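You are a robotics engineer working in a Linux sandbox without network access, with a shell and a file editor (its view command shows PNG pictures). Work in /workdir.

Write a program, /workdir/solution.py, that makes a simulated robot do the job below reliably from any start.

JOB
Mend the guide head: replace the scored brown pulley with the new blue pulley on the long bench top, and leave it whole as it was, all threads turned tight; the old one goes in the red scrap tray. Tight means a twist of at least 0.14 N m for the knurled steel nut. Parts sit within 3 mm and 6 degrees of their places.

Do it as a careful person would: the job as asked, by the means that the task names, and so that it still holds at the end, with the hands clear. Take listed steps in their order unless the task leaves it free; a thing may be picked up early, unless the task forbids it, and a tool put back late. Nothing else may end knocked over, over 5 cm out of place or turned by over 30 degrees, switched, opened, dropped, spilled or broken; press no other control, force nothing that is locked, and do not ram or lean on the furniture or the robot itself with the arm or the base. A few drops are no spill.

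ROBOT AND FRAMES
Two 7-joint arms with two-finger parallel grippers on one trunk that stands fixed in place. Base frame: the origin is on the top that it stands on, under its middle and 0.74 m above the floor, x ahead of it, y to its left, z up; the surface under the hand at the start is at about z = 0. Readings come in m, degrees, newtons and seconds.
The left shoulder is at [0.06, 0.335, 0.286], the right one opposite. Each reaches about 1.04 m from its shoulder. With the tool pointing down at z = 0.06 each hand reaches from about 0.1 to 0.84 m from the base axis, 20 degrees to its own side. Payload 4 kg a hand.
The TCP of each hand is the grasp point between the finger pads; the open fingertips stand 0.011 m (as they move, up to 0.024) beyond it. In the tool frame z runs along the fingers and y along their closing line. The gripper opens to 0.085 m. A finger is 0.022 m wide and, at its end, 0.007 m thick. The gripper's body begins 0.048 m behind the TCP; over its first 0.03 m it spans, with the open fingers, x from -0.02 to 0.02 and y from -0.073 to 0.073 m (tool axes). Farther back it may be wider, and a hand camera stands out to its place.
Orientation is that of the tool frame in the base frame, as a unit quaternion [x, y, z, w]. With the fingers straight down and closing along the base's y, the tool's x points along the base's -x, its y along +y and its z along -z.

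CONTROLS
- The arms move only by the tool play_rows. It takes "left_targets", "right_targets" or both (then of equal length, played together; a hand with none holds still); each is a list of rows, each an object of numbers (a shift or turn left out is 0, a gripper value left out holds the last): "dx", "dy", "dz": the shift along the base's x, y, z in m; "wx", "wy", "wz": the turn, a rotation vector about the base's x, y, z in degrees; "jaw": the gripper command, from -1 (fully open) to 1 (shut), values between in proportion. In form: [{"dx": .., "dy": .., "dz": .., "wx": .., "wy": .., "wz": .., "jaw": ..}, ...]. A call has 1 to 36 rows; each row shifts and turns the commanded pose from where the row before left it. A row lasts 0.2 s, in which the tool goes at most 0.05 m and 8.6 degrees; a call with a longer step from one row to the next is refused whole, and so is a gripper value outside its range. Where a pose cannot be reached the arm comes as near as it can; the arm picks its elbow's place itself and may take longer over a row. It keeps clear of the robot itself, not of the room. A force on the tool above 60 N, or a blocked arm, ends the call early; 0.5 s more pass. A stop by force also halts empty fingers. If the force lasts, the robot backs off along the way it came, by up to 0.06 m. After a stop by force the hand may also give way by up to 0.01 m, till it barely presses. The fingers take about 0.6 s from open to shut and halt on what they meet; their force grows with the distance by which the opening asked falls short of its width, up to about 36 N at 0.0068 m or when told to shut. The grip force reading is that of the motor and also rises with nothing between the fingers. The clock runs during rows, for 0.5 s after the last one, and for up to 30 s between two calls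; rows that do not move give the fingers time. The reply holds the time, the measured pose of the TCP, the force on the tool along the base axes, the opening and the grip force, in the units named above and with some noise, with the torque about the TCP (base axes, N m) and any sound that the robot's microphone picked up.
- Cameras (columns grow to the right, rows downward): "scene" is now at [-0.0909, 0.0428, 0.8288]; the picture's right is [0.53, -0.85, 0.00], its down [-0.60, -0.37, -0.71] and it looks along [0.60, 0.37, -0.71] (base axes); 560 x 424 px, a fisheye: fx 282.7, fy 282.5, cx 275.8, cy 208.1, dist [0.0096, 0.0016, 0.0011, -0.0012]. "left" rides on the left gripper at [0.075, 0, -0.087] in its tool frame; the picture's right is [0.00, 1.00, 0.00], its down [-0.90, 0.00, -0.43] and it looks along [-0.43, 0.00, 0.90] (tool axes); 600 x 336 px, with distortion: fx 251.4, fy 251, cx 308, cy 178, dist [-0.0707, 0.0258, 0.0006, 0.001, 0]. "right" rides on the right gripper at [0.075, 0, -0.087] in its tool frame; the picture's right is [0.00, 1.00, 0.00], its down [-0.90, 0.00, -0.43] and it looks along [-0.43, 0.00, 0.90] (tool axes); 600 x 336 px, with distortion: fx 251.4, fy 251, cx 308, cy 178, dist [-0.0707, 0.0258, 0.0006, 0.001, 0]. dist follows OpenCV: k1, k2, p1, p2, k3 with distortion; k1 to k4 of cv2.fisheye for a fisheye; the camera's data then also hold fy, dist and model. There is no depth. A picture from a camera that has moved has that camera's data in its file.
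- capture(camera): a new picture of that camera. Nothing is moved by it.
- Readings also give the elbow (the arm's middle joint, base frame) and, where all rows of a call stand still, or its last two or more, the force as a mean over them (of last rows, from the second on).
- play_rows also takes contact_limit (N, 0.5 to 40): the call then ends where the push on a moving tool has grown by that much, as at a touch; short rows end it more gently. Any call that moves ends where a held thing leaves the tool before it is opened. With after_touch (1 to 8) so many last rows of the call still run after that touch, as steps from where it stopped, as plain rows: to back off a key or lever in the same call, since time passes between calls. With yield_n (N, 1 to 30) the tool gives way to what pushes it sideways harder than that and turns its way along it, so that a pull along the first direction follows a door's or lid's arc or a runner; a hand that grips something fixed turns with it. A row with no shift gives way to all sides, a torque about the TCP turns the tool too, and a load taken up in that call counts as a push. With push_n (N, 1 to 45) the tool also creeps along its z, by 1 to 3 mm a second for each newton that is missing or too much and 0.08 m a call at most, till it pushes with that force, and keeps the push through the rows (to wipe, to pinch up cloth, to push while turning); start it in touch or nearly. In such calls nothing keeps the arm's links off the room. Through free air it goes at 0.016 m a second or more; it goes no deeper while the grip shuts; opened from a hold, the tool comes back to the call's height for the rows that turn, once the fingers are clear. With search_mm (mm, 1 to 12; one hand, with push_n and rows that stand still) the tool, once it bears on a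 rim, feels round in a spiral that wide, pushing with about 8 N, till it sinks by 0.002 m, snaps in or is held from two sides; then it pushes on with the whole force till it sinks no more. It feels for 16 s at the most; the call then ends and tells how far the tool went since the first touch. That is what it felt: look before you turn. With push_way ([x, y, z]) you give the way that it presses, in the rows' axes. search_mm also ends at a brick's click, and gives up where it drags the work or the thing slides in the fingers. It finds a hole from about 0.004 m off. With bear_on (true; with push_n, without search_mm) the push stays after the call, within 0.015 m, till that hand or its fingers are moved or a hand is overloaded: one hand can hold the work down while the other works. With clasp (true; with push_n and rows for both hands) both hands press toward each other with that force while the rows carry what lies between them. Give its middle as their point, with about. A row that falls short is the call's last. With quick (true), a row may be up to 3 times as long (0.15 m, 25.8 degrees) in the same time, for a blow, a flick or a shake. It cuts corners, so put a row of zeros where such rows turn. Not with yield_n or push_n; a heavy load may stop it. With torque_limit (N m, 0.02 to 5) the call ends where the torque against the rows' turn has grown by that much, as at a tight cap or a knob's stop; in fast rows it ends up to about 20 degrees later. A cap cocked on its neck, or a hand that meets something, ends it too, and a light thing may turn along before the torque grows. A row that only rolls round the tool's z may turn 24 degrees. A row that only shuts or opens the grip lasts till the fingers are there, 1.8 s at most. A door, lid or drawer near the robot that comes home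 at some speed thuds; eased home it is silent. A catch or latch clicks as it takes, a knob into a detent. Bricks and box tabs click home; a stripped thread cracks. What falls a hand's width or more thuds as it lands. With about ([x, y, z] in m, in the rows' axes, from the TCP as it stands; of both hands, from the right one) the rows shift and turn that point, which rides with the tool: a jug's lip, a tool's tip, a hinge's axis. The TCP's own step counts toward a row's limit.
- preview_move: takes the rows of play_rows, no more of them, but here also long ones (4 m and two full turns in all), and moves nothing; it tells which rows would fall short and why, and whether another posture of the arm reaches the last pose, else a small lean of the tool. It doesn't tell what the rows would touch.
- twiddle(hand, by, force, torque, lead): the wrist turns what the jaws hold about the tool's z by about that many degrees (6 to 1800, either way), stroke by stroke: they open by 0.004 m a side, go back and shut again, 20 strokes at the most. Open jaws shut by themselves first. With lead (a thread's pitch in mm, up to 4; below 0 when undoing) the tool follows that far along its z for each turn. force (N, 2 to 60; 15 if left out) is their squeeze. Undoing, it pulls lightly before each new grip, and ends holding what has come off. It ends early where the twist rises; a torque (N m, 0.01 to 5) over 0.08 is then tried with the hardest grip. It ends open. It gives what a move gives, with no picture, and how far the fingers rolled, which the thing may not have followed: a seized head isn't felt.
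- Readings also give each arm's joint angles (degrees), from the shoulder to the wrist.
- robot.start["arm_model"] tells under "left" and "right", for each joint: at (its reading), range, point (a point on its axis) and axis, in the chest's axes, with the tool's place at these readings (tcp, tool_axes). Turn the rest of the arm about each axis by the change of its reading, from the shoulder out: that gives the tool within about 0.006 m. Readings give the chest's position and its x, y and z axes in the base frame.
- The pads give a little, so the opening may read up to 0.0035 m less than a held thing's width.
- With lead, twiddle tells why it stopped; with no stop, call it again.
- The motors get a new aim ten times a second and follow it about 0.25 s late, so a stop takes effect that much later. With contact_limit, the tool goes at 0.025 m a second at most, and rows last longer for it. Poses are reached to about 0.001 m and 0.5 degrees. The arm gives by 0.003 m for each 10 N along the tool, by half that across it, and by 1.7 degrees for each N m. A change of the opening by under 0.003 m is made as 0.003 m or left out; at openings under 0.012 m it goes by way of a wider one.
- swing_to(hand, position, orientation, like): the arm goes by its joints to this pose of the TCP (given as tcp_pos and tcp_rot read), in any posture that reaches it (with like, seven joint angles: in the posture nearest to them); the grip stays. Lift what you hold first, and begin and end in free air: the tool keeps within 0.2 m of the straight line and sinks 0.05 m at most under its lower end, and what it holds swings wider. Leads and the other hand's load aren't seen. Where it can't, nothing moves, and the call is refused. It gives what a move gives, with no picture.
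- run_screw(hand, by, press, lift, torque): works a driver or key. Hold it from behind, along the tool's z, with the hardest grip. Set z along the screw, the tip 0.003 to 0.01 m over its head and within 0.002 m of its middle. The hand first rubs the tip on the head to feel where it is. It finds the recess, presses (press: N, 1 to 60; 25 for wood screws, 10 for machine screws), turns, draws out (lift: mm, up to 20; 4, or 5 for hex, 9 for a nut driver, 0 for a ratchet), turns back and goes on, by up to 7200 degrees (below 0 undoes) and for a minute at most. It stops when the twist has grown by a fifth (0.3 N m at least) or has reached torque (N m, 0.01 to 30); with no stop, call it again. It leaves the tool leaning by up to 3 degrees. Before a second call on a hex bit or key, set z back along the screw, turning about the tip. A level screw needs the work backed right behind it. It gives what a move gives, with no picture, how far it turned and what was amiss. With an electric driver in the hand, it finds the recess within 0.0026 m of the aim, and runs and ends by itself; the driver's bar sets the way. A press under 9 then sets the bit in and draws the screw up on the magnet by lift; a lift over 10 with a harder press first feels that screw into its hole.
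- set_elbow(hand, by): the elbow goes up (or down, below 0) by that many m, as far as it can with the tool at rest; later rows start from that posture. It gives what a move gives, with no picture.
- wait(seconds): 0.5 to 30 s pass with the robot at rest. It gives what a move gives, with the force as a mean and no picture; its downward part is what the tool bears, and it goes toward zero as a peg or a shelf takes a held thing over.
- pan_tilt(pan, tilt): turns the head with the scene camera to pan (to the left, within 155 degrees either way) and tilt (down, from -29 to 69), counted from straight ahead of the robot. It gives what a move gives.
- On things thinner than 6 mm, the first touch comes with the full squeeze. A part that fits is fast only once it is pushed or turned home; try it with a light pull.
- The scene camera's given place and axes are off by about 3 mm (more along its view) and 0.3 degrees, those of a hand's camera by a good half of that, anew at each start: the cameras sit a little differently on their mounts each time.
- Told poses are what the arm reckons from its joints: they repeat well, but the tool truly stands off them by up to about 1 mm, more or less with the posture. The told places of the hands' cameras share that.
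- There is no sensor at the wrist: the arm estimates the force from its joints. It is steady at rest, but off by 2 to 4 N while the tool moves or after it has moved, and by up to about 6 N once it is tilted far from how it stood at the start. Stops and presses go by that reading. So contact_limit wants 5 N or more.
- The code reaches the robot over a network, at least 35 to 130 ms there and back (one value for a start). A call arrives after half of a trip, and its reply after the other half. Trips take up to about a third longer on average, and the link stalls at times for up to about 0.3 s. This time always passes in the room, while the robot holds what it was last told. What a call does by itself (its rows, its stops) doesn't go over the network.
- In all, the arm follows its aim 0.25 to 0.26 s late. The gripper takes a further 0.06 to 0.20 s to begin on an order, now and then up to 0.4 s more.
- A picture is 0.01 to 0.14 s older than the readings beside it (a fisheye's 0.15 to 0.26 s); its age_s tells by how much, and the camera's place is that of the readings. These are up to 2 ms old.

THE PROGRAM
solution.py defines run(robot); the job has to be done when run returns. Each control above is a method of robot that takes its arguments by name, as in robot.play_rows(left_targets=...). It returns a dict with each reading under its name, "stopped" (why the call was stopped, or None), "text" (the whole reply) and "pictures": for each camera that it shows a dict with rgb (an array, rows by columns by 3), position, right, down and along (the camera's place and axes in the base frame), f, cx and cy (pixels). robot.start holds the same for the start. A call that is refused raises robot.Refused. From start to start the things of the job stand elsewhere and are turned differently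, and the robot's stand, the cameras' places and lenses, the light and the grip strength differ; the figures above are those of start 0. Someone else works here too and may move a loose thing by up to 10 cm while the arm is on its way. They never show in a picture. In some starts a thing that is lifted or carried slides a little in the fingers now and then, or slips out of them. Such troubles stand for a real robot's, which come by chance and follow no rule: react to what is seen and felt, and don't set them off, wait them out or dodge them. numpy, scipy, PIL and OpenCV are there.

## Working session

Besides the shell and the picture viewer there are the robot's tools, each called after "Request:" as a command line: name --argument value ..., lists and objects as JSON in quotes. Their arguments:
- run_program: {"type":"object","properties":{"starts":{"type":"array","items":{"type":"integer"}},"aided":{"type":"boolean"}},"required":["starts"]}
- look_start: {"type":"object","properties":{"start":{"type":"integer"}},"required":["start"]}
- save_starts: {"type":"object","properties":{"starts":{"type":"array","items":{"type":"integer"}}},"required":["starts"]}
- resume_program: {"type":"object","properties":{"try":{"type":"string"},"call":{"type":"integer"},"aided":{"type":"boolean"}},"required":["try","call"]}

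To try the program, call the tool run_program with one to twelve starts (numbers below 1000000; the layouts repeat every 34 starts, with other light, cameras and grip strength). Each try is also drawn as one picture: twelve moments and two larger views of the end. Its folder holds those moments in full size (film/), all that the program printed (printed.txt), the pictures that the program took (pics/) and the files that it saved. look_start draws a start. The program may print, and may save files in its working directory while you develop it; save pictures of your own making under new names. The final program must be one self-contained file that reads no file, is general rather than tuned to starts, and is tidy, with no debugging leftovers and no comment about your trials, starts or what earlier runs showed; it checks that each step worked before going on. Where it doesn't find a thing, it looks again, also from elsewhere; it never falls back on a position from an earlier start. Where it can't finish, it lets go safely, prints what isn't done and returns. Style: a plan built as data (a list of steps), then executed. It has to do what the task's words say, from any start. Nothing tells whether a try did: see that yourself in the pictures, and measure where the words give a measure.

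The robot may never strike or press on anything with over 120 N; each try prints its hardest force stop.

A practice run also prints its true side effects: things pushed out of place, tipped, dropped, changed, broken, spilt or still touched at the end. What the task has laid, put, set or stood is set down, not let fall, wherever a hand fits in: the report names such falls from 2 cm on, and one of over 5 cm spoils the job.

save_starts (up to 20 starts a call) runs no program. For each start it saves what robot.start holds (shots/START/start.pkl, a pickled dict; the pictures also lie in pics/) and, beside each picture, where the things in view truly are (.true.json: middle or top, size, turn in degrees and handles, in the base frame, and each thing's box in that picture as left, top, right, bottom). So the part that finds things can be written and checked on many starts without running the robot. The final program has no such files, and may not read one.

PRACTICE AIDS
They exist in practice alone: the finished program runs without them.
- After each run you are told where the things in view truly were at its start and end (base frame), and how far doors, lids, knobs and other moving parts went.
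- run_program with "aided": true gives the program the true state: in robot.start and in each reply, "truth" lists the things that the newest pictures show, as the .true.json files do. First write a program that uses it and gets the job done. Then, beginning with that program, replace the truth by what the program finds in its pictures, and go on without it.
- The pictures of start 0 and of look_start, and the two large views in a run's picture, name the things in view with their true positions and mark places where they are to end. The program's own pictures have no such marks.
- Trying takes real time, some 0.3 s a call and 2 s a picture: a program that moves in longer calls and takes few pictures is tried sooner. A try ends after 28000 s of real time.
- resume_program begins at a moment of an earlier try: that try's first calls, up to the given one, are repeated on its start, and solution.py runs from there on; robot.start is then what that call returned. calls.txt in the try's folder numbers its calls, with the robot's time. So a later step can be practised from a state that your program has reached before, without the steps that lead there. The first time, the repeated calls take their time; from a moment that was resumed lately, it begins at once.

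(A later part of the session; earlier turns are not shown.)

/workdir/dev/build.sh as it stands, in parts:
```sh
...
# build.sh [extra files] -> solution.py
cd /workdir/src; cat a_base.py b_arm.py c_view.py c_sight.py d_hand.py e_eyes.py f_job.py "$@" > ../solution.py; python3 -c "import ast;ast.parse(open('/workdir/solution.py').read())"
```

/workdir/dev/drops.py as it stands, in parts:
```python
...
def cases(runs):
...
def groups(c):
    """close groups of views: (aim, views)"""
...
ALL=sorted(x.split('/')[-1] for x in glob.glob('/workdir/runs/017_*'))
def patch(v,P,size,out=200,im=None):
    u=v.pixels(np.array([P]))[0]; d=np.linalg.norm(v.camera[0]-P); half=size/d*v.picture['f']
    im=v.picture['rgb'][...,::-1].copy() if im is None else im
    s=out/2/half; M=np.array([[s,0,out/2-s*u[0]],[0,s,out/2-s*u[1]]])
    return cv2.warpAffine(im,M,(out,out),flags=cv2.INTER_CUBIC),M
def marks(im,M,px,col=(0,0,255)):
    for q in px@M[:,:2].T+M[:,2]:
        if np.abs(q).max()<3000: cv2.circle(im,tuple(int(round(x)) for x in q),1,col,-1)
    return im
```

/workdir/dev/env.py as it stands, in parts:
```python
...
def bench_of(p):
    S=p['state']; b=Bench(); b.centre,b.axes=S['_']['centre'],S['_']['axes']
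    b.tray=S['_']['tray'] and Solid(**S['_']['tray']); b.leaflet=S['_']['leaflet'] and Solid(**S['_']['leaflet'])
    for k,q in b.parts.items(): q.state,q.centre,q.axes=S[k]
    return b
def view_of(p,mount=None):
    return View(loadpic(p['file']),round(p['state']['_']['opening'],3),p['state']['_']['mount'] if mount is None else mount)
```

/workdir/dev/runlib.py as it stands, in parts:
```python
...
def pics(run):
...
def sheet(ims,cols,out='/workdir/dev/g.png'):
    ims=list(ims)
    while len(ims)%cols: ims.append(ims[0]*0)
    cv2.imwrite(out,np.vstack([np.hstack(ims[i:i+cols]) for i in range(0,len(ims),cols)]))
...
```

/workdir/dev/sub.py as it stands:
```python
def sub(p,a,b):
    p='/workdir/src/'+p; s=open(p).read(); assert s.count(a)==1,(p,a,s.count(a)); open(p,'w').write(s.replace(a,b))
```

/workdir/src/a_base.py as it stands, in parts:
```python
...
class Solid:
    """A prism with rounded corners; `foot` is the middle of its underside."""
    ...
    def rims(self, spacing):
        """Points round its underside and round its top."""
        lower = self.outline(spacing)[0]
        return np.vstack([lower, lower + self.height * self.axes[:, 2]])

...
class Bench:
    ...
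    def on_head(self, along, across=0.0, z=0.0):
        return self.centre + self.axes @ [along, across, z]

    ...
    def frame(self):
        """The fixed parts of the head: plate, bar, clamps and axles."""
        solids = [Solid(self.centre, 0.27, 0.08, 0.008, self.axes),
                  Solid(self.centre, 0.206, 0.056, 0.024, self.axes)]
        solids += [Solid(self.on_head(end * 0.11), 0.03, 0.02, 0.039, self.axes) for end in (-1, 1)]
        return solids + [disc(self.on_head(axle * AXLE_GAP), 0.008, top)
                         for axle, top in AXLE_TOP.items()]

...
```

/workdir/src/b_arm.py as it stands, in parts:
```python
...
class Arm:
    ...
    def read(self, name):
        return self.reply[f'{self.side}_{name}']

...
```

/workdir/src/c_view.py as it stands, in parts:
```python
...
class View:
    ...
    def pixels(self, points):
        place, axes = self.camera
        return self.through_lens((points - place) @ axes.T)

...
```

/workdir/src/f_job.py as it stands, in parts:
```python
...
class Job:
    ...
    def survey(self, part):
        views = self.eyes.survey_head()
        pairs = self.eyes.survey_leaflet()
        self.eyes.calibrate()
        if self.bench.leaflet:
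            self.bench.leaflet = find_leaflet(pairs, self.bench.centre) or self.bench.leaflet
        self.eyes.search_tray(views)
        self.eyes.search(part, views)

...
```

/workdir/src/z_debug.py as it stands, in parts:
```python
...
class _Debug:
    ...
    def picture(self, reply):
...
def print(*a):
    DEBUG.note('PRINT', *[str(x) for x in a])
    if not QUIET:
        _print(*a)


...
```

```bash
cd /workdir && cat src/c_view.py dev/runlib.py dev/mont.py dev/t_d2.py; sed -n 30,60p dev/drops.py
```

```text
# ------------------------------------------------------------------------------- pictures

class View:
    """A picture from the hand camera, with its edges and the means to project into it."""

    def __init__(self, picture, opening, mount):
        self.picture, self.mount, self.colours = picture, mount, {}
        self.colour = cv2.GaussianBlur(picture['rgb'].astype(np.float32), (0, 0), 0.8)
        light = cv2.GaussianBlur(self.colour.mean(axis=2), (0, 0), 3)[..., None] + 25
        gx, gy = (cv2.Sobel(self.colour, -1, *d) / (8 * light) for d in ((1, 0), (0, 1)))
        self.edges = np.dstack([(a * b).mean(axis=2) for a, b in ((gx, gx), (gx, gy), (gy, gy))])
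        self.free = np.zeros(light.shape[:2], np.float32)
        self.free[3:-3, 3:-3] = 1
        self.mask_fingers(opening)

    def mask_fingers(self, opening):
        """Strike out the pixels that show the gripper itself."""
        skin = hand_points(opening)
        skin = skin[(skin[:, 0] < 0.03) & (skin[:, 2] > -0.06) & (np.abs(skin[:, 1]) >= opening / 2)]
        lens_axes = np.array([[0, 1, 0], np.cross(GAZE, [0, 1, 0]), GAZE])
        for side in (-1, 1):
            blank(self.free, self.through_lens((skin[skin[:, 1] * side > 0] - LENS) @ lens_axes.T), 6)

    @property
    def camera(self):
        """Place and axes of the camera, corrected by what is known of its mount."""
        told = np.array([self.picture[axis] for axis in ('right', 'down', 'along')], float)
        turn = Rotation.from_rotvec(self.mount[3:], degrees=True).as_matrix()
        return np.array(self.picture['position']) + self.mount[:3] @ told, turn @ told

    def through_lens(self, seen):
        p = self.picture
        k1, k2, p1, p2, k3 = p['dist']
        depth = np.maximum(seen[..., 2], 0.005)
        x, y = seen[..., 0] / depth, seen[..., 1] / depth
        r2 = np.minimum(x * x + y * y, 2.5)
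        scale = 1 + r2 * (k1 + r2 * (k2 + r2 * k3))
        x, y = (x * scale + 2 * p1 * x * y + p2 * (r2 + 2 * x * x),
                y * scale + 2 * p2 * x * y + p1 * (r2 + 2 * y * y))
        return np.stack([p['f'] * x + p['cx'], p['fy'] * y + p['cy']], axis=-1)

    def pixels(self, points):
        place, axes = self.camera
        return self.through_lens((points - place) @ axes.T)

    def rays(self, pixels):
        p = self.picture
        matrix = np.array([[p['f'], 0, p['cx']], [0, p['fy'], p['cy']], [0, 0, 1]])
        flat = cv2.undistortPoints(pixels.reshape(-1, 1, 2), matrix, np.array(p['dist'], float))
        return unit(np.column_stack([flat[:, 0], np.ones(len(flat))]) @ self.camera[1])

    def sees(self, points, solids):
        """Which of the points are in the picture with none of the solids before them."""
        seen = sample(self.free, self.pixels(points)) > 0.9
        toward = unit(self.camera[0] - points[seen])[:, None]
        steps = np.r_[0.0015, 0.004:0.1:0.007, 0.11:0.26:0.03][:, None]
        if seen.any():
            line_of_sight = points[seen][:, None] + steps * toward
            seen[seen] = distances(solids, line_of_sight, 0.0).min(axis=1) > -0.0004
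        return seen

    def edge_strength(self, pixels, normals):
        """How strong the edges are that run across these normals."""
        xx, xy, yy = np.moveaxis(sample(self.edges, pixels), -1, 0)
        nx, ny = normals[..., 0], normals[..., 1]
        across = np.maximum(xx * nx * nx + 2 * xy * nx * ny + yy * ny * ny, 0)
        return np.maximum(np.sqrt(across) - np.sqrt(np.maximum(xx + yy - across, 0)), 0)

    def likeness(self, colour):
        """For each pixel, from 0 to 1, how much it looks like that colour."""
        if colour not in self.colours:
            tone = np.log(self.colour + 12)
            shown = tone[self.free > 0]
            vividness = np.ptp(shown, axis=1)
            grey = np.median(shown[vividness <= max(0.35, np.quantile(vividness, 0.2))], axis=0)
            red, green, blue = np.moveaxis(tone - grey, -1, 0)
            value = {'blue': blue - red - 0.25,
                     'yellow': green - blue - np.maximum(red - green - 0.3, 0) * 2 - 0.2,
                     'brown': np.minimum(green - blue, 2 * (red - green)) - 0.15,
                     'red': red - np.maximum(green, blue) - 0.25,
                     'black': np.minimum(-1.6 * green - 0.4, 1 - 5 * np.abs(blue - red - 0.07)),
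                     'steel': 8 * np.sqrt(self.edges[..., 0] + self.edges[..., 2]) - 0.05
                     - np.maximum(np.abs(blue - red) - 0.15, 0) * 2}[colour]
            self.colours[colour] = np.clip(value / 0.4, 0, 1).astype(np.float32)
        return self.colours[colour]


def blank(image, pixels, margin):
    """Clear the patch of an image that these pixels span."""
    hull = cv2.convexHull(np.clip(np.round(pixels), -5000, 5000).astype(np.int32))
    cv2.fillConvexPoly(image, hull, 0)
    cv2.polylines(image, [hull], True, 0, 2 * margin)


def sample(image, pixels):
    flat = pixels.reshape(-1, 2).astype(np.float32)
    padded = np.vstack([flat, np.zeros((1024 - len(flat) % 1024, 2), np.float32)])
    values = cv2.remap(image, padded.reshape(-1, 1024, 2), None, cv2.INTER_LINEAR)
    return values.reshape(len(padded), -1)[:len(flat)].reshape(pixels.shape[:-1] + image.shape[2:])


class Drawing:
    """The lines of a thing that can show in a picture, as points in its own frame.

    Each point has the direction of its line and the normals of the two faces that meet
    there. A crease shows if either faces the camera, a round wall where only one does.
    """

    def __init__(self, parts, tops_only):
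        self.solids, rows = [], []
        for kind, centre in parts:
            spacing, black = 0.0025 if kind.length < 0.03 else 0.005, kind.colour == 'black'
            tiers = [tier.moved(centre, np.eye(3)) for tier in kind.tiers]
            self.solids += tiers
            for tier in tiers:
                for point, normal in zip(*tier.outline(spacing)):
                    run, rise = np.cross(UP, normal), UP * (tier.height - kind.bevel)
                    rows.append((point + rise, run, UP, normal, not black))
                    if black or not tops_only:
                        rows.append((point, run, -UP, normal, not black))
                    if not (kind.oblong or tops_only):
                        half = run * spacing / tier.width
                        rows += [(point + rise * share, UP, normal - half, normal + half, False)
                                 for share in (0.2, 0.5, 0.8)]
            for face, circles in ((UP, kind.upper), (-UP, kind.lower)):
                for offset, diameter in () if black else circles:
                    middle = centre + face * (kind.height / 2 - kind.bevel) + [offset, 0, 0]
                    circle = disc(middle, diameter, 0)
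                    rows += [(point, np.cross(UP, normal), face, face, True)
                             for point, normal in zip(*circle.outline(0.0018))]
        self.points, self.runs, self.first, self.second, self.crease = map(np.array, zip(*rows))

    def showing(self, view, centre, axes):
        """Which points the thing itself lets the camera see."""
        toward = unit((view.camera[0] - centre) @ axes - self.points)
        first, second = (self.first * toward).sum(axis=1), (self.second * toward).sum(axis=1)
        shows = np.where(self.crease, np.maximum(first, second) > 0.1, first * second < 0)
        if len(self.solids) > 1:
            steps = np.r_[0.0015, 0.004:0.08:0.005][:, None]
            line_of_sight = self.points[shows][:, None] + steps * toward[shows][:, None]
            shows[shows] = distances(self.solids, line_of_sight, 0.0).min(axis=1) > -0.0004
        return shows

    def lines(self, view, centre, axes, others=None):
        """The points that show, in its own frame, and their lines' normals in the picture."""
        shows = self.showing(view, centre, axes)
        if others is not None:
            shows[shows] = view.sees(centre + self.points[shows] @ axes.T, others)
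        placed = centre + self.points[shows] @ axes.T
        run = view.pixels(placed + 0.001 * self.runs[shows] @ axes.T) - view.pixels(placed)
        return self.points[shows], unit(run[:, ::-1] * [1, -1])

    def match(self, views, centres, axes, others=None):
        """For each centre, the summed evidence of the pictures' edges for this drawing."""
        total = np.zeros(len(centres))
        for view in views:
            points, normals = self.lines(view, centres.mean(axis=0), axes, others)
            pixels = view.pixels(centres[:, None] + points @ axes.T)
            strength = view.edge_strength(pixels, normals)
            total += (sample(view.free, pixels) * (strength / (strength + 0.02) - 0.4)).sum(axis=1)
        return total


@lru_cache(maxsize=None)
def drawing_of(kind, tops_only=False):
    return Drawing([(kind, np.zeros(3))], tops_only)


def nearest_edges(view, pixels, normals, reach):
    """The edge pixel that is met along each normal, and how far it can be trusted."""
    steps = np.arange(-reach, reach + 0.1, 0.5)
    strength = view.edge_strength(pixels[:, None] + steps[:, None] * normals[:, None], normals[:, None])
    peaks = np.zeros_like(strength)
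    before, middle, after = strength[:, :-2], strength[:, 1:-1], strength[:, 2:]
    peaks[:, 1:-1] = middle * ((middle >= before) & (middle > after))
    best = np.clip((peaks * np.exp(-(steps / reach) ** 2)).argmax(axis=1), 1, len(steps) - 2)
    rows = np.arange(len(best))
    a, b, c = (strength[rows, best + k] for k in (-1, 0, 1))
    offset = steps[best] + 0.5 * np.clip((a - c) / (2 * (a - 2 * b + c) - 1e-9), -0.5, 0.5)
    return pixels + offset[:, None] * normals, peaks[rows, best] / (peaks[rows, best] + 0.04)


def fit(drawing, views, place, start, spread, others=(), reaches=(3, 2, 2), slides=None):
    """Adjust the numbers that `place` turns into a centre and axes till the drawing lies
    on the pictures' edges. Returns them and the share of its points that found an edge."""
    numbers = np.array(start, float)
    for reach in reaches:
        centre, axes = place(numbers)
        found = []
        for view, slide in zip(views, slides or [0] * len(views)):
            points, normals = drawing.lines(view, centre, axes, others)
            pixels = view.pixels(centre + points @ axes.T) + slide
            found.append((view, points, normals, *nearest_edges(view, pixels, normals, reach)))
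        slides = None

        def misses(numbers):
            centre, axes = place(numbers)
            return np.concatenate(
                [((view.pixels(centre + points @ axes.T) - edge) * normals).sum(axis=1) * trust
                 for view, points, normals, edge, trust in found] + [(numbers - start) / spread])

        numbers = least_squares(misses, numbers, loss='soft_l1', f_scale=0.3, x_scale=spread,
                                max_nfev=12).x
    trust = np.concatenate([item[-1] for item in found])
    good = (trust > 0.25) & (np.abs(misses(numbers)[:len(trust)]) < trust)
    return numbers, good.sum() / max(len(trust), 20)
import pickle,json,numpy as np,cv2,glob,sys
sys.path.insert(0,'/workdir/dev')
from cam import load,proj
def pics(run):
    L=pickle.load(open(f'/workdir/runs/{run}/pics.pkl','rb')); out=[]
    F=sorted([f for f in glob.glob(f'/workdir/runs/{run}/pics/*.png') if not f.split('/')[-1].startswith('000')],key=lambda f:int(f.split('/')[-1].split('_')[0]))
    assert len(F)==len(L),(len(F),len(L))
    for (n,tag,rep,state),f in zip(L,F):
        f=[f]
        T=rep.get('truth'); T=T['things'] if isinstance(T,dict) else T
        out.append(dict(n=n,tag=tag,rep=rep,state=state,truth=T,file=f[0][:-4] if f else None))
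    return out
def crop(p,P,half=40,sc=4):
    c=load(p['file']); u,v=proj(c,np.array(P)); 
    im=cv2.getRectSubPix(c['rgb'][...,::-1].copy(),(2*half,2*half),(float(u),float(v)))
    im=cv2.resize(im,None,fx=sc,fy=sc,interpolation=cv2.INTER_CUBIC); cv2.putText(im,f"{p['n']} {p['tag']}",(3,14),0,0.45,(0,255,255),1); return im
def sheet(ims,cols,out='/workdir/dev/g.png'):
    ims=list(ims)
    while len(ims)%cols: ims.append(ims[0]*0)
    cv2.imwrite(out,np.vstack([np.hstack(ims[i:i+cols]) for i in range(0,len(ims),cols)]))
def tool_of(c):
    y=c['right']; x=-0.903*c['down']-0.430*c['along']; x/=np.linalg.norm(x); z=np.cross(x,y); A=np.array([x,y,z]).T
    return c['position']-A@[0.075,0,-0.087],A
N={'cap':'cap','near nut':'nut','far nut':'nut','bridge':'bridge','spacer':'spacer','old pulley':'brown','new pulley':'blue'}
import pickle,sys,numpy as np,cv2
def mont(ss,cam,out,cols=3):
    ims=[]
    for s in ss:
        d=pickle.load(open(f'shots/{s}/start.pkl','rb'))
        im=d['pictures'][cam]['rgb'][...,::-1].copy()
        cv2.putText(im,str(s),(5,25),0,0.8,(0,255,255),2); ims.append(im)
    H=max(i.shape[0] for i in ims);W=max(i.shape[1] for i in ims)
    ims=[cv2.copyMakeBorder(i,0,H-i.shape[0],0,W-i.shape[1],0) for i in ims]
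    while len(ims)%cols: ims.append(ims[0]*0)
    cv2.imwrite(out,np.vstack([np.hstack(ims[i:i+cols]) for i in range(0,len(ims),cols)]))
mont(range(9),'scene','dev/m1.png');mont(range(12),'left','dev/m2.png');mont(range(12),'right','dev/m3.png')
exec(open('/workdir/dev/env.py').read()); exec(open('/workdir/dev/drops.py').read())
from multiprocessing import Pool
C=cases(ALL)
def one(i):
    c=C[i]; out=[]
    if c['truth'] is None: return []
    for a,d,V,k in groups(c):
        if d>0.3: continue
        b=bench_of(c['pics'][0]); part=b.parts[c['name']]; kind=part.kind
        T=things(c['pics'][k:k+3],N[c['name']]); t=min(T,key=lambda x:apart(x['centre'],c['truth']['centre'])) if T else c['truth']
        e=Eyes.__new__(Eyes); e.bench=b; e.look_round=lambda *a:V
        real=apart(a,t['centre'])<(0.085 if kind.oblong else 0.03)
        if real==("fake" in sys.argv): continue
        t0=time.time(); R=[]
        def spy(*a):
            R.append(_identify(*a)); return R[-1]
        globals()['identify']=spy
        ok=e.examine(part,a); r=R[-1] if ok else None
        tt=min(t['tilt'],180-t['tilt']) if kind.reversible else t['tilt']
        good=ok and np.linalg.norm(part.centre-t['centre'])<0.003 and abs(part.tilt-tt)<8
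        out.append((good,ok,f"{i}:{k} {c['name']} t{t['tilt']} z{t['centre'][2]} n{len(R)} "+(f"err {((r.centre-t['centre'])*1e3).round(1)} t{part.tilt:.0f}" if r else 'None')+f" {time.time()-t0:.1f}s"))
    return out
_identify=identify
I=[int(x) for x in sys.argv[1:] if x.isdigit()] or range(len(C)); n=m=0
with Pool(2) as p:
    for o in p.imap(one,I):
        for good,ok,l in o:
            n+=1
            if (ok if 'fake' in sys.argv else not good): m+=1; print(l,flush=True)
print(m,'of',n)
    V=[view_of(p) for p in c['pics']]; out=[]; i=0
    while i<len(V)-1:
        g=V[i:i+2]; a=aim_of(g)
        d=[np.linalg.norm(np.array(v.picture['position'])-a) for v in g]
        off=lambda v:np.linalg.norm(np.cross(a-np.array(v.picture['position']),np.array(v.picture['along'])))
        if abs(d[0]-d[1])>0.006 or off(g[0])>0.002 or min(abs(d[0]-x) for x in (.18,.22,.38))>0.012: i+=1; continue
        if i+2<len(V) and off(V[i+2])<0.004 and abs(np.linalg.norm(np.array(V[i+2].picture['position'])-a)-d[0])<0.01: g=V[i:i+3]
        out.append((a,d[0],g,i)); i+=len(g)
    return out
ALL=sorted(x.split('/')[-1] for x in glob.glob('/workdir/runs/017_*'))
def patch(v,P,size,out=200,im=None):
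    u=v.pixels(np.array([P]))[0]; d=np.linalg.norm(v.camera[0]-P); half=size/d*v.picture['f']
    im=v.picture['rgb'][...,::-1].copy() if im is None else im
    s=out/2/half; M=np.array([[s,0,out/2-s*u[0]],[0,s,out/2-s*u[1]]])
    return cv2.warpAffine(im,M,(out,out),flags=cv2.INTER_CUBIC),M
def marks(im,M,px,col=(0,0,255)):
    for q in px@M[:,:2].T+M[:,2]:
        if np.abs(q).max()<3000: cv2.circle(im,tuple(int(round(x)) for x in q),1,col,-1)
    return im
```

```bash
cd /workdir && cat > dev/t_x.py <<'E'
# t_x.py RUN x y z  first last : crops around a point in these calls' pictures
exec(open('/workdir/dev/env.py').read()); exec(open('/workdir/dev/drops.py').read())
ims=[]
for spec in sys.argv[1:]:
    r,x,y,z,a,b=spec.split(',')
    for p in pics(r):
        if int(a)<=p['n']<=int(b):
            v=view_of(p); im=v.picture['rgb'][...,::-1].copy(); im[v.free<.5]//=2
            im,M=patch(v,np.array([float(x),float(y),float(z)]),.04,220,im); cv2.putText(im,f"{r[4:]} {p['n']}",(3,14),0,0.45,(0,255,255),1); ims.append(im)
sheet(ims,6)
E
for s in 0 1 18; do grep -vE '^   [0-9]+ (preview|t)' runs/028_start$s/log.txt > /tmp/l$s.txt; done
grep -A32 'DROP <spacer' /tmp/l0.txt | head -45 | cut -c1-120 | tr '\n' ';'; echo; grep -A45 'DROP <far nut lost .0.4133' /tmp/l1.txt | cut -c1-120| tr '\n' ';' ; echo; grep -B6 -A3 'cap is not where' /tmp/l18.txt | cut -c1-150
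```

```text
DROP <spacer lost [0.3298, 0.3488, 0.1061] t0> 131;   PIC 604 search/look_round/look_from;   PIC 607 search/look_round/look_from;   PIC 610 search/look_round/look_from;   PIC 613 examine/look_round/look_from;   PIC 616 examine/look_round/look_from;   PIC 619 examine/look_round/look_from;   PIC 622 examine/look_round/look_from;   PIC 625 examine/look_round/look_from;   PIC 628 examine/look_round/look_from; V identify <spacer lost [0.3298, 0.3488, 0.1061] t0> -> None cpu1.2; V identify <spacer lost [0.3298, 0.3488, 0.1061] t0> -> None cpu1.0;   PIC 631 examine/look_round/look_from;   PIC 634 examine/look_round/look_from;   PIC 637 examine/look_round/look_from; V identify <spacer lost [0.3298, 0.3488, 0.1061] t0> -> None cpu1.1; V identify <spacer lost [0.3298, 0.3488, 0.1061] t0> -> None cpu1.0;   PIC 640 search/look_round/look_from;   PIC 643 search/look_round/look_from;   PIC 646 search/look_round/look_from;   PIC 649 examine/look_round/look_from;   PIC 652 examine/look_round/look_from;   PIC 656 examine/look_round/look_from; V identify <spacer lost [0.3298, 0.3488, 0.1061] t0> -> None cpu0.8;   PIC 659 examine/look_round/look_from;   PIC 662 examine/look_round/look_from;   PIC 665 examine/look_round/look_from; V identify <spacer lost [0.3298, 0.3488, 0.1061] t0> -> None cpu1.0; V identify <spacer lost [0.3298, 0.3488, 0.1061] t0> -> None cpu1.0; V identify <spacer lost [0.3298, 0.3488, 0.1061] t0> -> None cpu1.0;   PIC 668 examine/look_round/look_from;   PIC 671 examine/look_round/look_from;   PIC 674 examine/look_round/look_from;
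DROP <far nut lost [0.4133, 0.4412, 0.1091] t0> 59;   PIC 299 search/look_round/look_from;   PIC 302 search/look_round/look_from;   PIC 305 search/look_round/look_from;   PIC 308 examine/look_round/look_from;   PIC 311 examine/look_round/look_from;   PIC 314 examine/look_round/look_from; V identify <far nut lost [0.4133, 0.4412, 0.1091] t0> -> None cpu3.2; V identify <far nut lost [0.4133, 0.4412, 0.1091] t0> -> None cpu3.8;   PIC 317 examine/look_round/look_from;   PIC 320 examine/look_round/look_from;   PIC 323 examine/look_round/look_from; V identify <far nut lost [0.4133, 0.4412, 0.1091] t0> -> None cpu4.0; V identify <far nut lost [0.4133, 0.4412, 0.1091] t0> -> None cpu3.3;   PIC 326 examine/look_round/look_from;   PIC 329 examine/look_round/look_from;   PIC 332 examine/look_round/look_from; V identify <far nut lost [0.4133, 0.4412, 0.1091] t0> -> None cpu3.7; V identify <far nut lost [0.4133, 0.4412, 0.1091] t0> -> None cpu4.0; V identify <far nut lost [0.4133, 0.4412, 0.1091] t0> -> None cpu4.5;   PIC 335 examine/look_round/look_from;   PIC 338 examine/look_round/look_from;   PIC 341 examine/look_round/look_from; V identify <far nut lost [0.4133, 0.4412, 0.1091] t0> -> None cpu3.9; V identify <far nut lost [0.4133, 0.4412, 0.1091] t0> -> None cpu3.7; V identify <far nut lost [0.4133, 0.4412, 0.1091] t0> -> None cpu3.1;   PIC 344 search/look_round/look_from;   PIC 347 search/look_round/look_from;   PIC 350 search/look_round/look_from;   PIC 353 examine/look_round/look_from;   PIC 356 examine/look_round/look_from;   PIC 359 examine/look_round/look_from; V identify <far nut lost [0.4133, 0.4412, 0.1091] t0> -> None cpu3.8; V identify <far nut lost [0.4133, 0.4412, 0.1091] t0> -> None cpu4.1;   PIC 362 examine/look_round/look_from;   PIC 365 examine/look_round/look_from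;   PIC 368 examine/look_round/look_from; V identify <far nut lost [0.4133, 0.4412, 0.1091] t0> -> None cpu4.0; V identify <far nut lost [0.4133, 0.4412, 0.1091] t0> -> None cpu4.4; V identify <far nut lost [0.4133, 0.4412, 0.1091] t0> -> None cpu3.7;   PIC 371 examine/look_round/look_from;   PIC 374 examine/look_round/look_from;   PIC 377 examine/look_round/look_from; V identify <far nut lost [0.4133, 0.4412, 0.1091] t0> -> None cpu4.4; V identify <far nut lost [0.4133, 0.4412, 0.1091] t0> -> None cpu4.7;   PIC 380 examine/look_round/look_from;
 E search <cap loose [0.4389, 0.6112, 0.0088] t83> -> None cpu2.6
  TRUE cap err mm [-0.1, 0.2, -0.2] tilt 90 est 83
 H reach_for <cap loose [0.4389, 0.6112, 0.0088] t83> -> G([0.4414, 0.606, 0.0271] y-64 l20) w0.018 rest-63 tilt0.0 False cpu0.0
   PIC 164 pick_up/fetch/check
 E check <cap loose [0.4389, 0.6112, 0.0088] t83> -> False cpu0.1
  TRUE cap err mm [-0.1, 0.2, -0.2] tilt 90 est 83
PRINT the cap is not where it was
   PIC 168 search/look_round/look_from
   PIC 171 search/look_round/look_from
   PIC 174 search/look_round/look_from
--
 E search <cap loose [0.439, 0.6109, 0.009] t81> -> None cpu2.4
  TRUE cap err mm [-0.0, -0.1, -0.0] tilt 90 est 81
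 H reach_for <cap loose [0.439, 0.6109, 0.009] t81> -> G([0.4417, 0.6057, 0.0271] y-62 l20) w0.018 rest-61 tilt0.0 False cpu0.0
   PIC 186 pick_up/fetch/check
 E check <cap loose [0.439, 0.6109, 0.009] t81> -> False cpu0.1
  TRUE cap err mm [-0.0, -0.1, -0.0] tilt 90 est 81
PRINT the cap is not where it was
   PIC 190 search/look_round/look_from
   PIC 193 search/look_round/look_from
   PIC 196 search/look_round/look_from
```

```bash
cd /workdir && python3 dev/t_x.py 028_start0,.308,.432,.008,604,619 028_start1,.408,.426,.041,299,314 028_start1,.252,.269,.041,440,465 028_start10,.228,.394,.012,364,383 028_start18,.439,.611,.009,152,166 && grep -n "DROP <near nut" -A8 /tmp/l1.txt | head -12
```

```text
225:DROP <near nut lost [0.259, 0.2787, 0.1085] t0> 96
226-   PIC 462 search/look_round/look_from
227-   PIC 465 search/look_round/look_from
228-   PIC 469 search/look_round/look_from
229-   PIC 475 examine/look_round/look_from
230-   PIC 478 examine/look_round/look_from
231-   PIC 481 examine/look_round/look_from
232- V identify <near nut lost [0.259, 0.2787, 0.1085] t0> -> None cpu3.3
233- V identify <near nut lost [0.259, 0.2787, 0.1085] t0> -> None cpu3.5
```

View /workdir/dev/g.png

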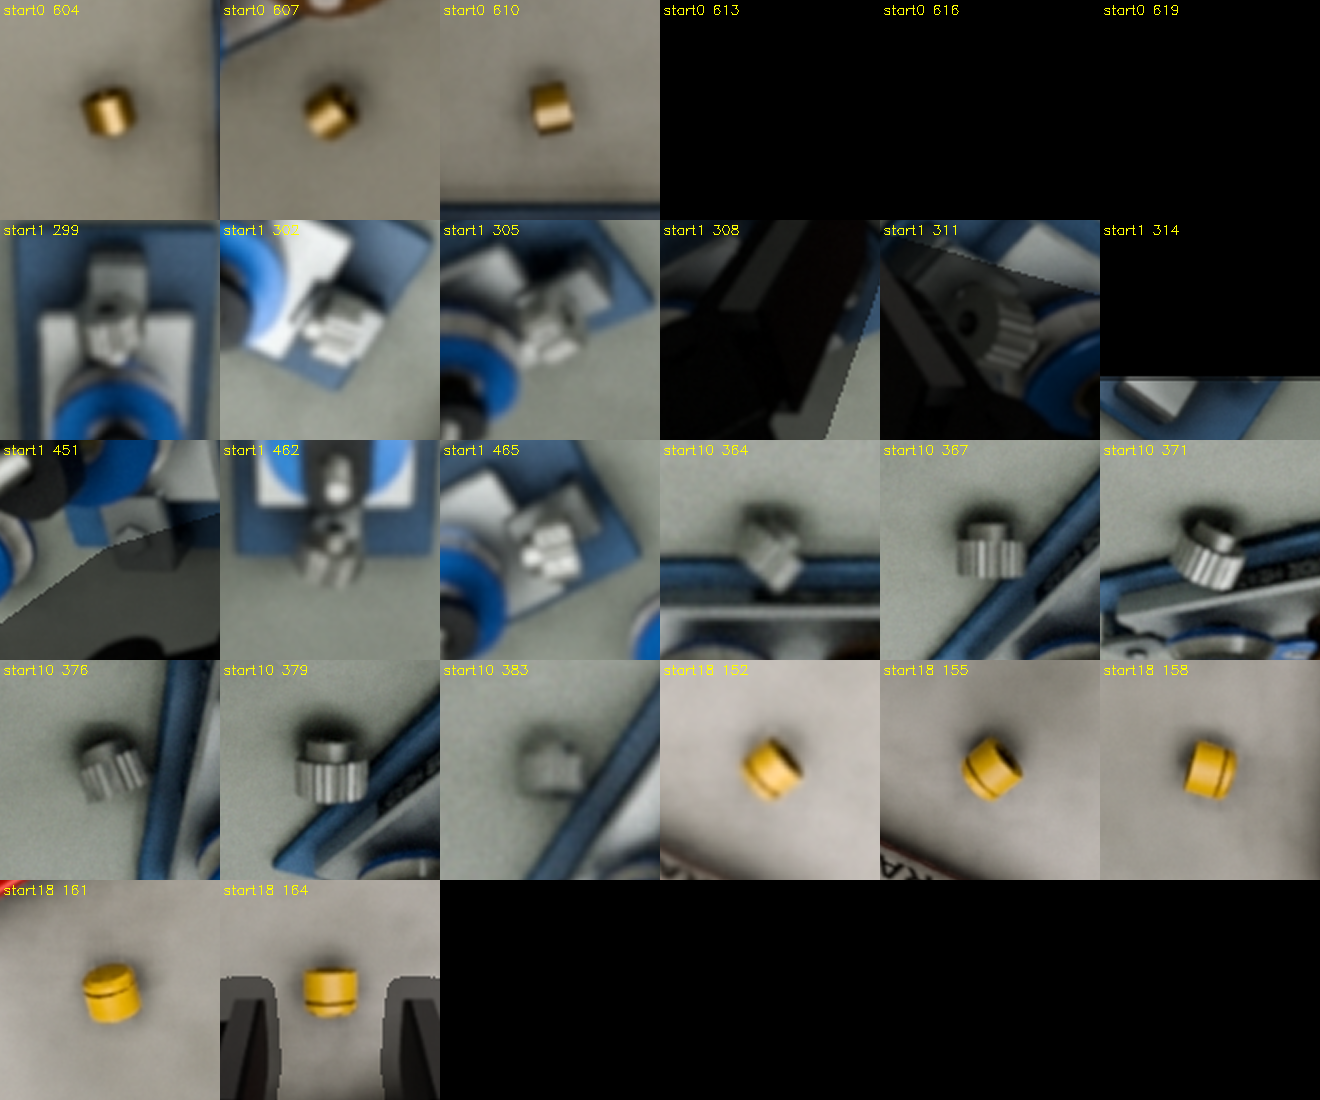

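```bash
cd /workdir && sed -i "s#^ALL=.*#ALL=sorted(x.split('/')[-1] for w in os.environ.get('RUNS','017').split(',') for x in glob.glob(f'/workdir/runs/{w}_*'))#" dev/drops.py && RUNS=028 python3 dev/t_d2.py; RUNS=028 python3 - <<'E'
exec(open('/workdir/dev/env.py').read()); exec(open('/workdir/dev/drops.py').read())
C=cases(ALL)
for i,c in enumerate(C):
    if c['run'].endswith('t1') and 'nut' in c['name']: print(i,c['run'],c['name'],c['truth'],[(a.round(3).tolist(),round(d,2),k) for a,d,V,k in groups(c)])
E
```

```text
6:3 bridge t58 z0.013 n1 err [ 3.7 -1.  -7.8] t0 22.5s
6:6 bridge t58 z0.013 n1 err [ 4.2 -0.4 -8.1] t0 20.0s
7:27 spacer t90 z0.008 n1 None 1.3s
10:3 old pulley t0 z0.027 n1 None 4.3s
10:24 old pulley t0 z0.027 n1 None 4.3s
15:6 far nut t90 z0.041 n2 None 7.1s
15:33 far nut t90 z0.041 n1 None 3.4s
16:6 near nut t90 z0.041 n1 None 3.2s
16:36 near nut t90 z0.041 n3 None 10.5s
21:3 cap t90 z0.009 n1 err [ 0.4 -0.9  1. ] t101 1.8s
31:3 cap t90 z0.009 n1 err [ 0.  -1.2  0.3] t98 2.1s
58:3 cap t90 z0.009 n1 err [ 0.   0.3 -0.8] t76 2.3s
12 of 44
14 028_start1 far nut {'name': 'knurled steel nut', 'centre': [0.37, 0.378, 0.078], 'size': [0.025, 0.025, 0.018], 'yaw': -138.0, 'tilt': 0, 'foot_top_z': [0.069, 0.087]} [([0.358, 0.356, 0.001], np.float64(0.38), 0), ([0.518, 0.294, 0.014], np.float64(0.18), 3), ([0.375, 0.387, 0.075], np.float64(0.18), 6)]
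15 028_start1 far nut {'name': 'knurled steel nut', 'centre': [0.408, 0.426, 0.041], 'size': [0.025, 0.025, 0.018], 'yaw': -35.0, 'tilt': 90, 'foot_top_z': [0.027, 0.054]} [([0.414, 0.44, 0.0], np.float64(0.38), 0), ([0.481, 0.524, 0.015], np.float64(0.18), 3), ([0.397, 0.434, 0.051], np.float64(0.18), 6), ([0.496, 0.444, 0.014], np.float64(0.18), 9), ([0.517, 0.296, 0.015], np.float64(0.18), 12), ([0.332, 0.348, 0.004], np.float64(0.38), 15), ([0.469, 0.465, 0.015], np.float64(0.18), 18), ([0.379, 0.394, 0.087], np.float64(0.18), 21), ([0.294, 0.343, 0.049], np.float64(0.18), 24), ([0.441, 0.193, 0.014], np.float64(0.18), 27), ([0.558, 0.376, 0.016], np.float64(0.18), 30), ([0.408, 0.426, 0.042], np.float64(0.18), 33)]
16 028_start1 near nut {'name': 'knurled steel nut', 'centre': [0.252, 0.269, 0.041], 'size': [0.025, 0.025, 0.018], 'yaw': -59.0, 'tilt': 90, 'foot_top_z': [0.028, 0.054]} [([0.258, 0.278, -0.001], np.float64(0.38), 0), ([0.471, 0.224, 0.015], np.float64(0.18), 3), ([0.254, 0.266, 0.038], np.float64(0.18), 6), ([0.279, 0.332, 0.039], np.float64(0.18), 9), ([0.176, 0.272, 0.014], np.float64(0.18), 12), ([0.408, 0.134, 0.014], np.float64(0.18), 15), ([0.331, 0.346, 0.002], np.float64(0.38), 18), ([0.496, 0.438, 0.015], np.float64(0.18), 21), ([0.297, 0.345, 0.051], np.float64(0.18), 24), ([0.282, 0.303, 0.086], np.float64(0.18), 27), ([0.465, 0.468, 0.014], np.float64(0.18), 30), ([0.495, 0.541, 0.015], np.float64(0.18), 33), ([0.251, 0.269, 0.041], np.float64(0.18), 36)]
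```

```bash
cd /workdir && cat > dev/t_y.py <<'E'
exec(open('/workdir/dev/env.py').read()); exec(open('/workdir/dev/drops.py').read())
C=cases(ALL); ims=[]
c=C[15]; b=bench_of(c['pics'][0])
def draw(v,P,solids):
    im,M=patch(v,P,.035,440)
    for s in solids: marks(im,M,v.pixels(s.rims(.002)))
    return im
S=eval(sys.argv[1])
for k in (33,34,35): ims.append(draw(view_of(c['pics'][k]),b.on_head(.11,0,.03),[]))
P=[p for p in pics('028_start1') if 'calibrate' in p['tag']]
for p in P: ims.append(draw(view_of(p,c['pics'][0]['state']['_']['mount']),b.on_head(.11*(1 if p is not P[-1] else -1),0,.03),S))
sheet(ims,3)
E
RUNS=028 python3 dev/t_y.py "b.frame()[2:4]"
```

```text
(no output)
```

View /workdir/dev/g.png

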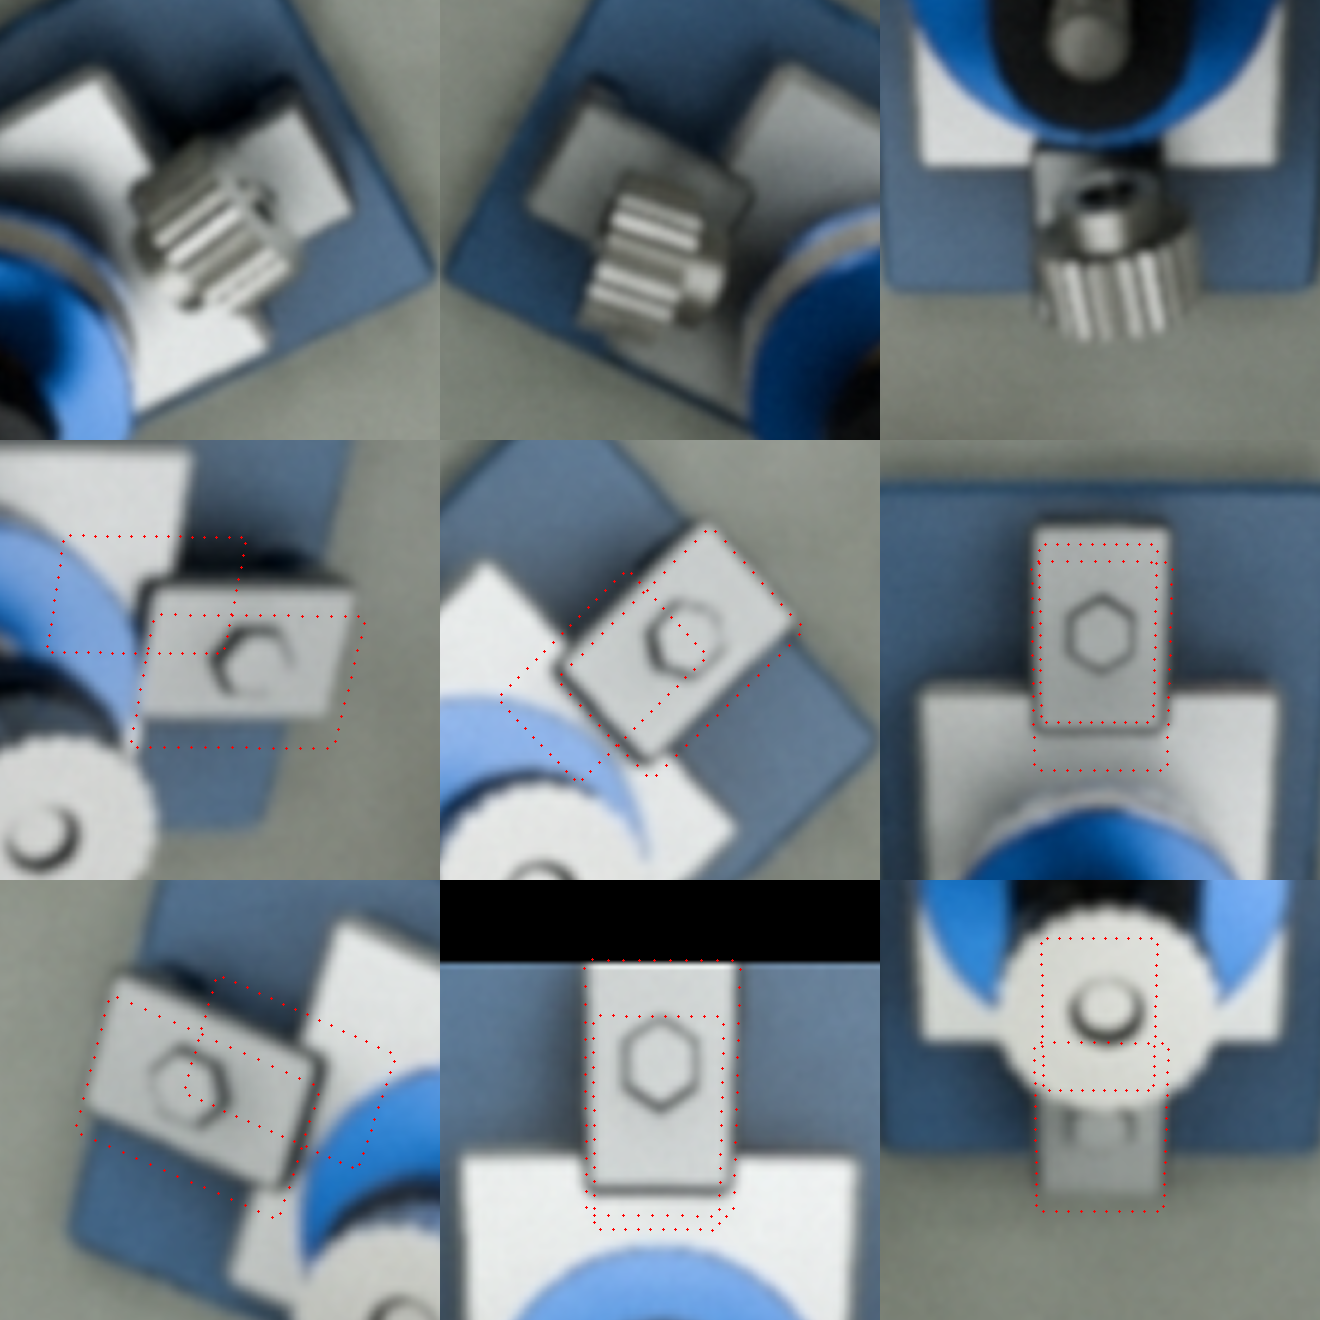

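```bash
cd /workdir && python3 - <<'E'
exec(open('/workdir/dev/sub.py').read())
sub('a_base.py','Solid(self.on_head(end * 0.11), 0.03, 0.02, 0.039, self.axes)','Solid(self.on_head(end * 0.112), 0.03, 0.02, 0.03, self.axes)')
E
RUNS=028 python3 dev/t_y.py "b.frame()[2:4]"; RUNS=028 python3 dev/t_d2.py 15 16
```

```text
15:6 far nut t90 z0.041 n2 None 8.4s
15:33 far nut t90 z0.041 n1 None 4.1s
16:6 near nut t90 z0.041 n1 None 4.7s
16:36 near nut t90 z0.041 n2 None 8.9s
4 of 4
```

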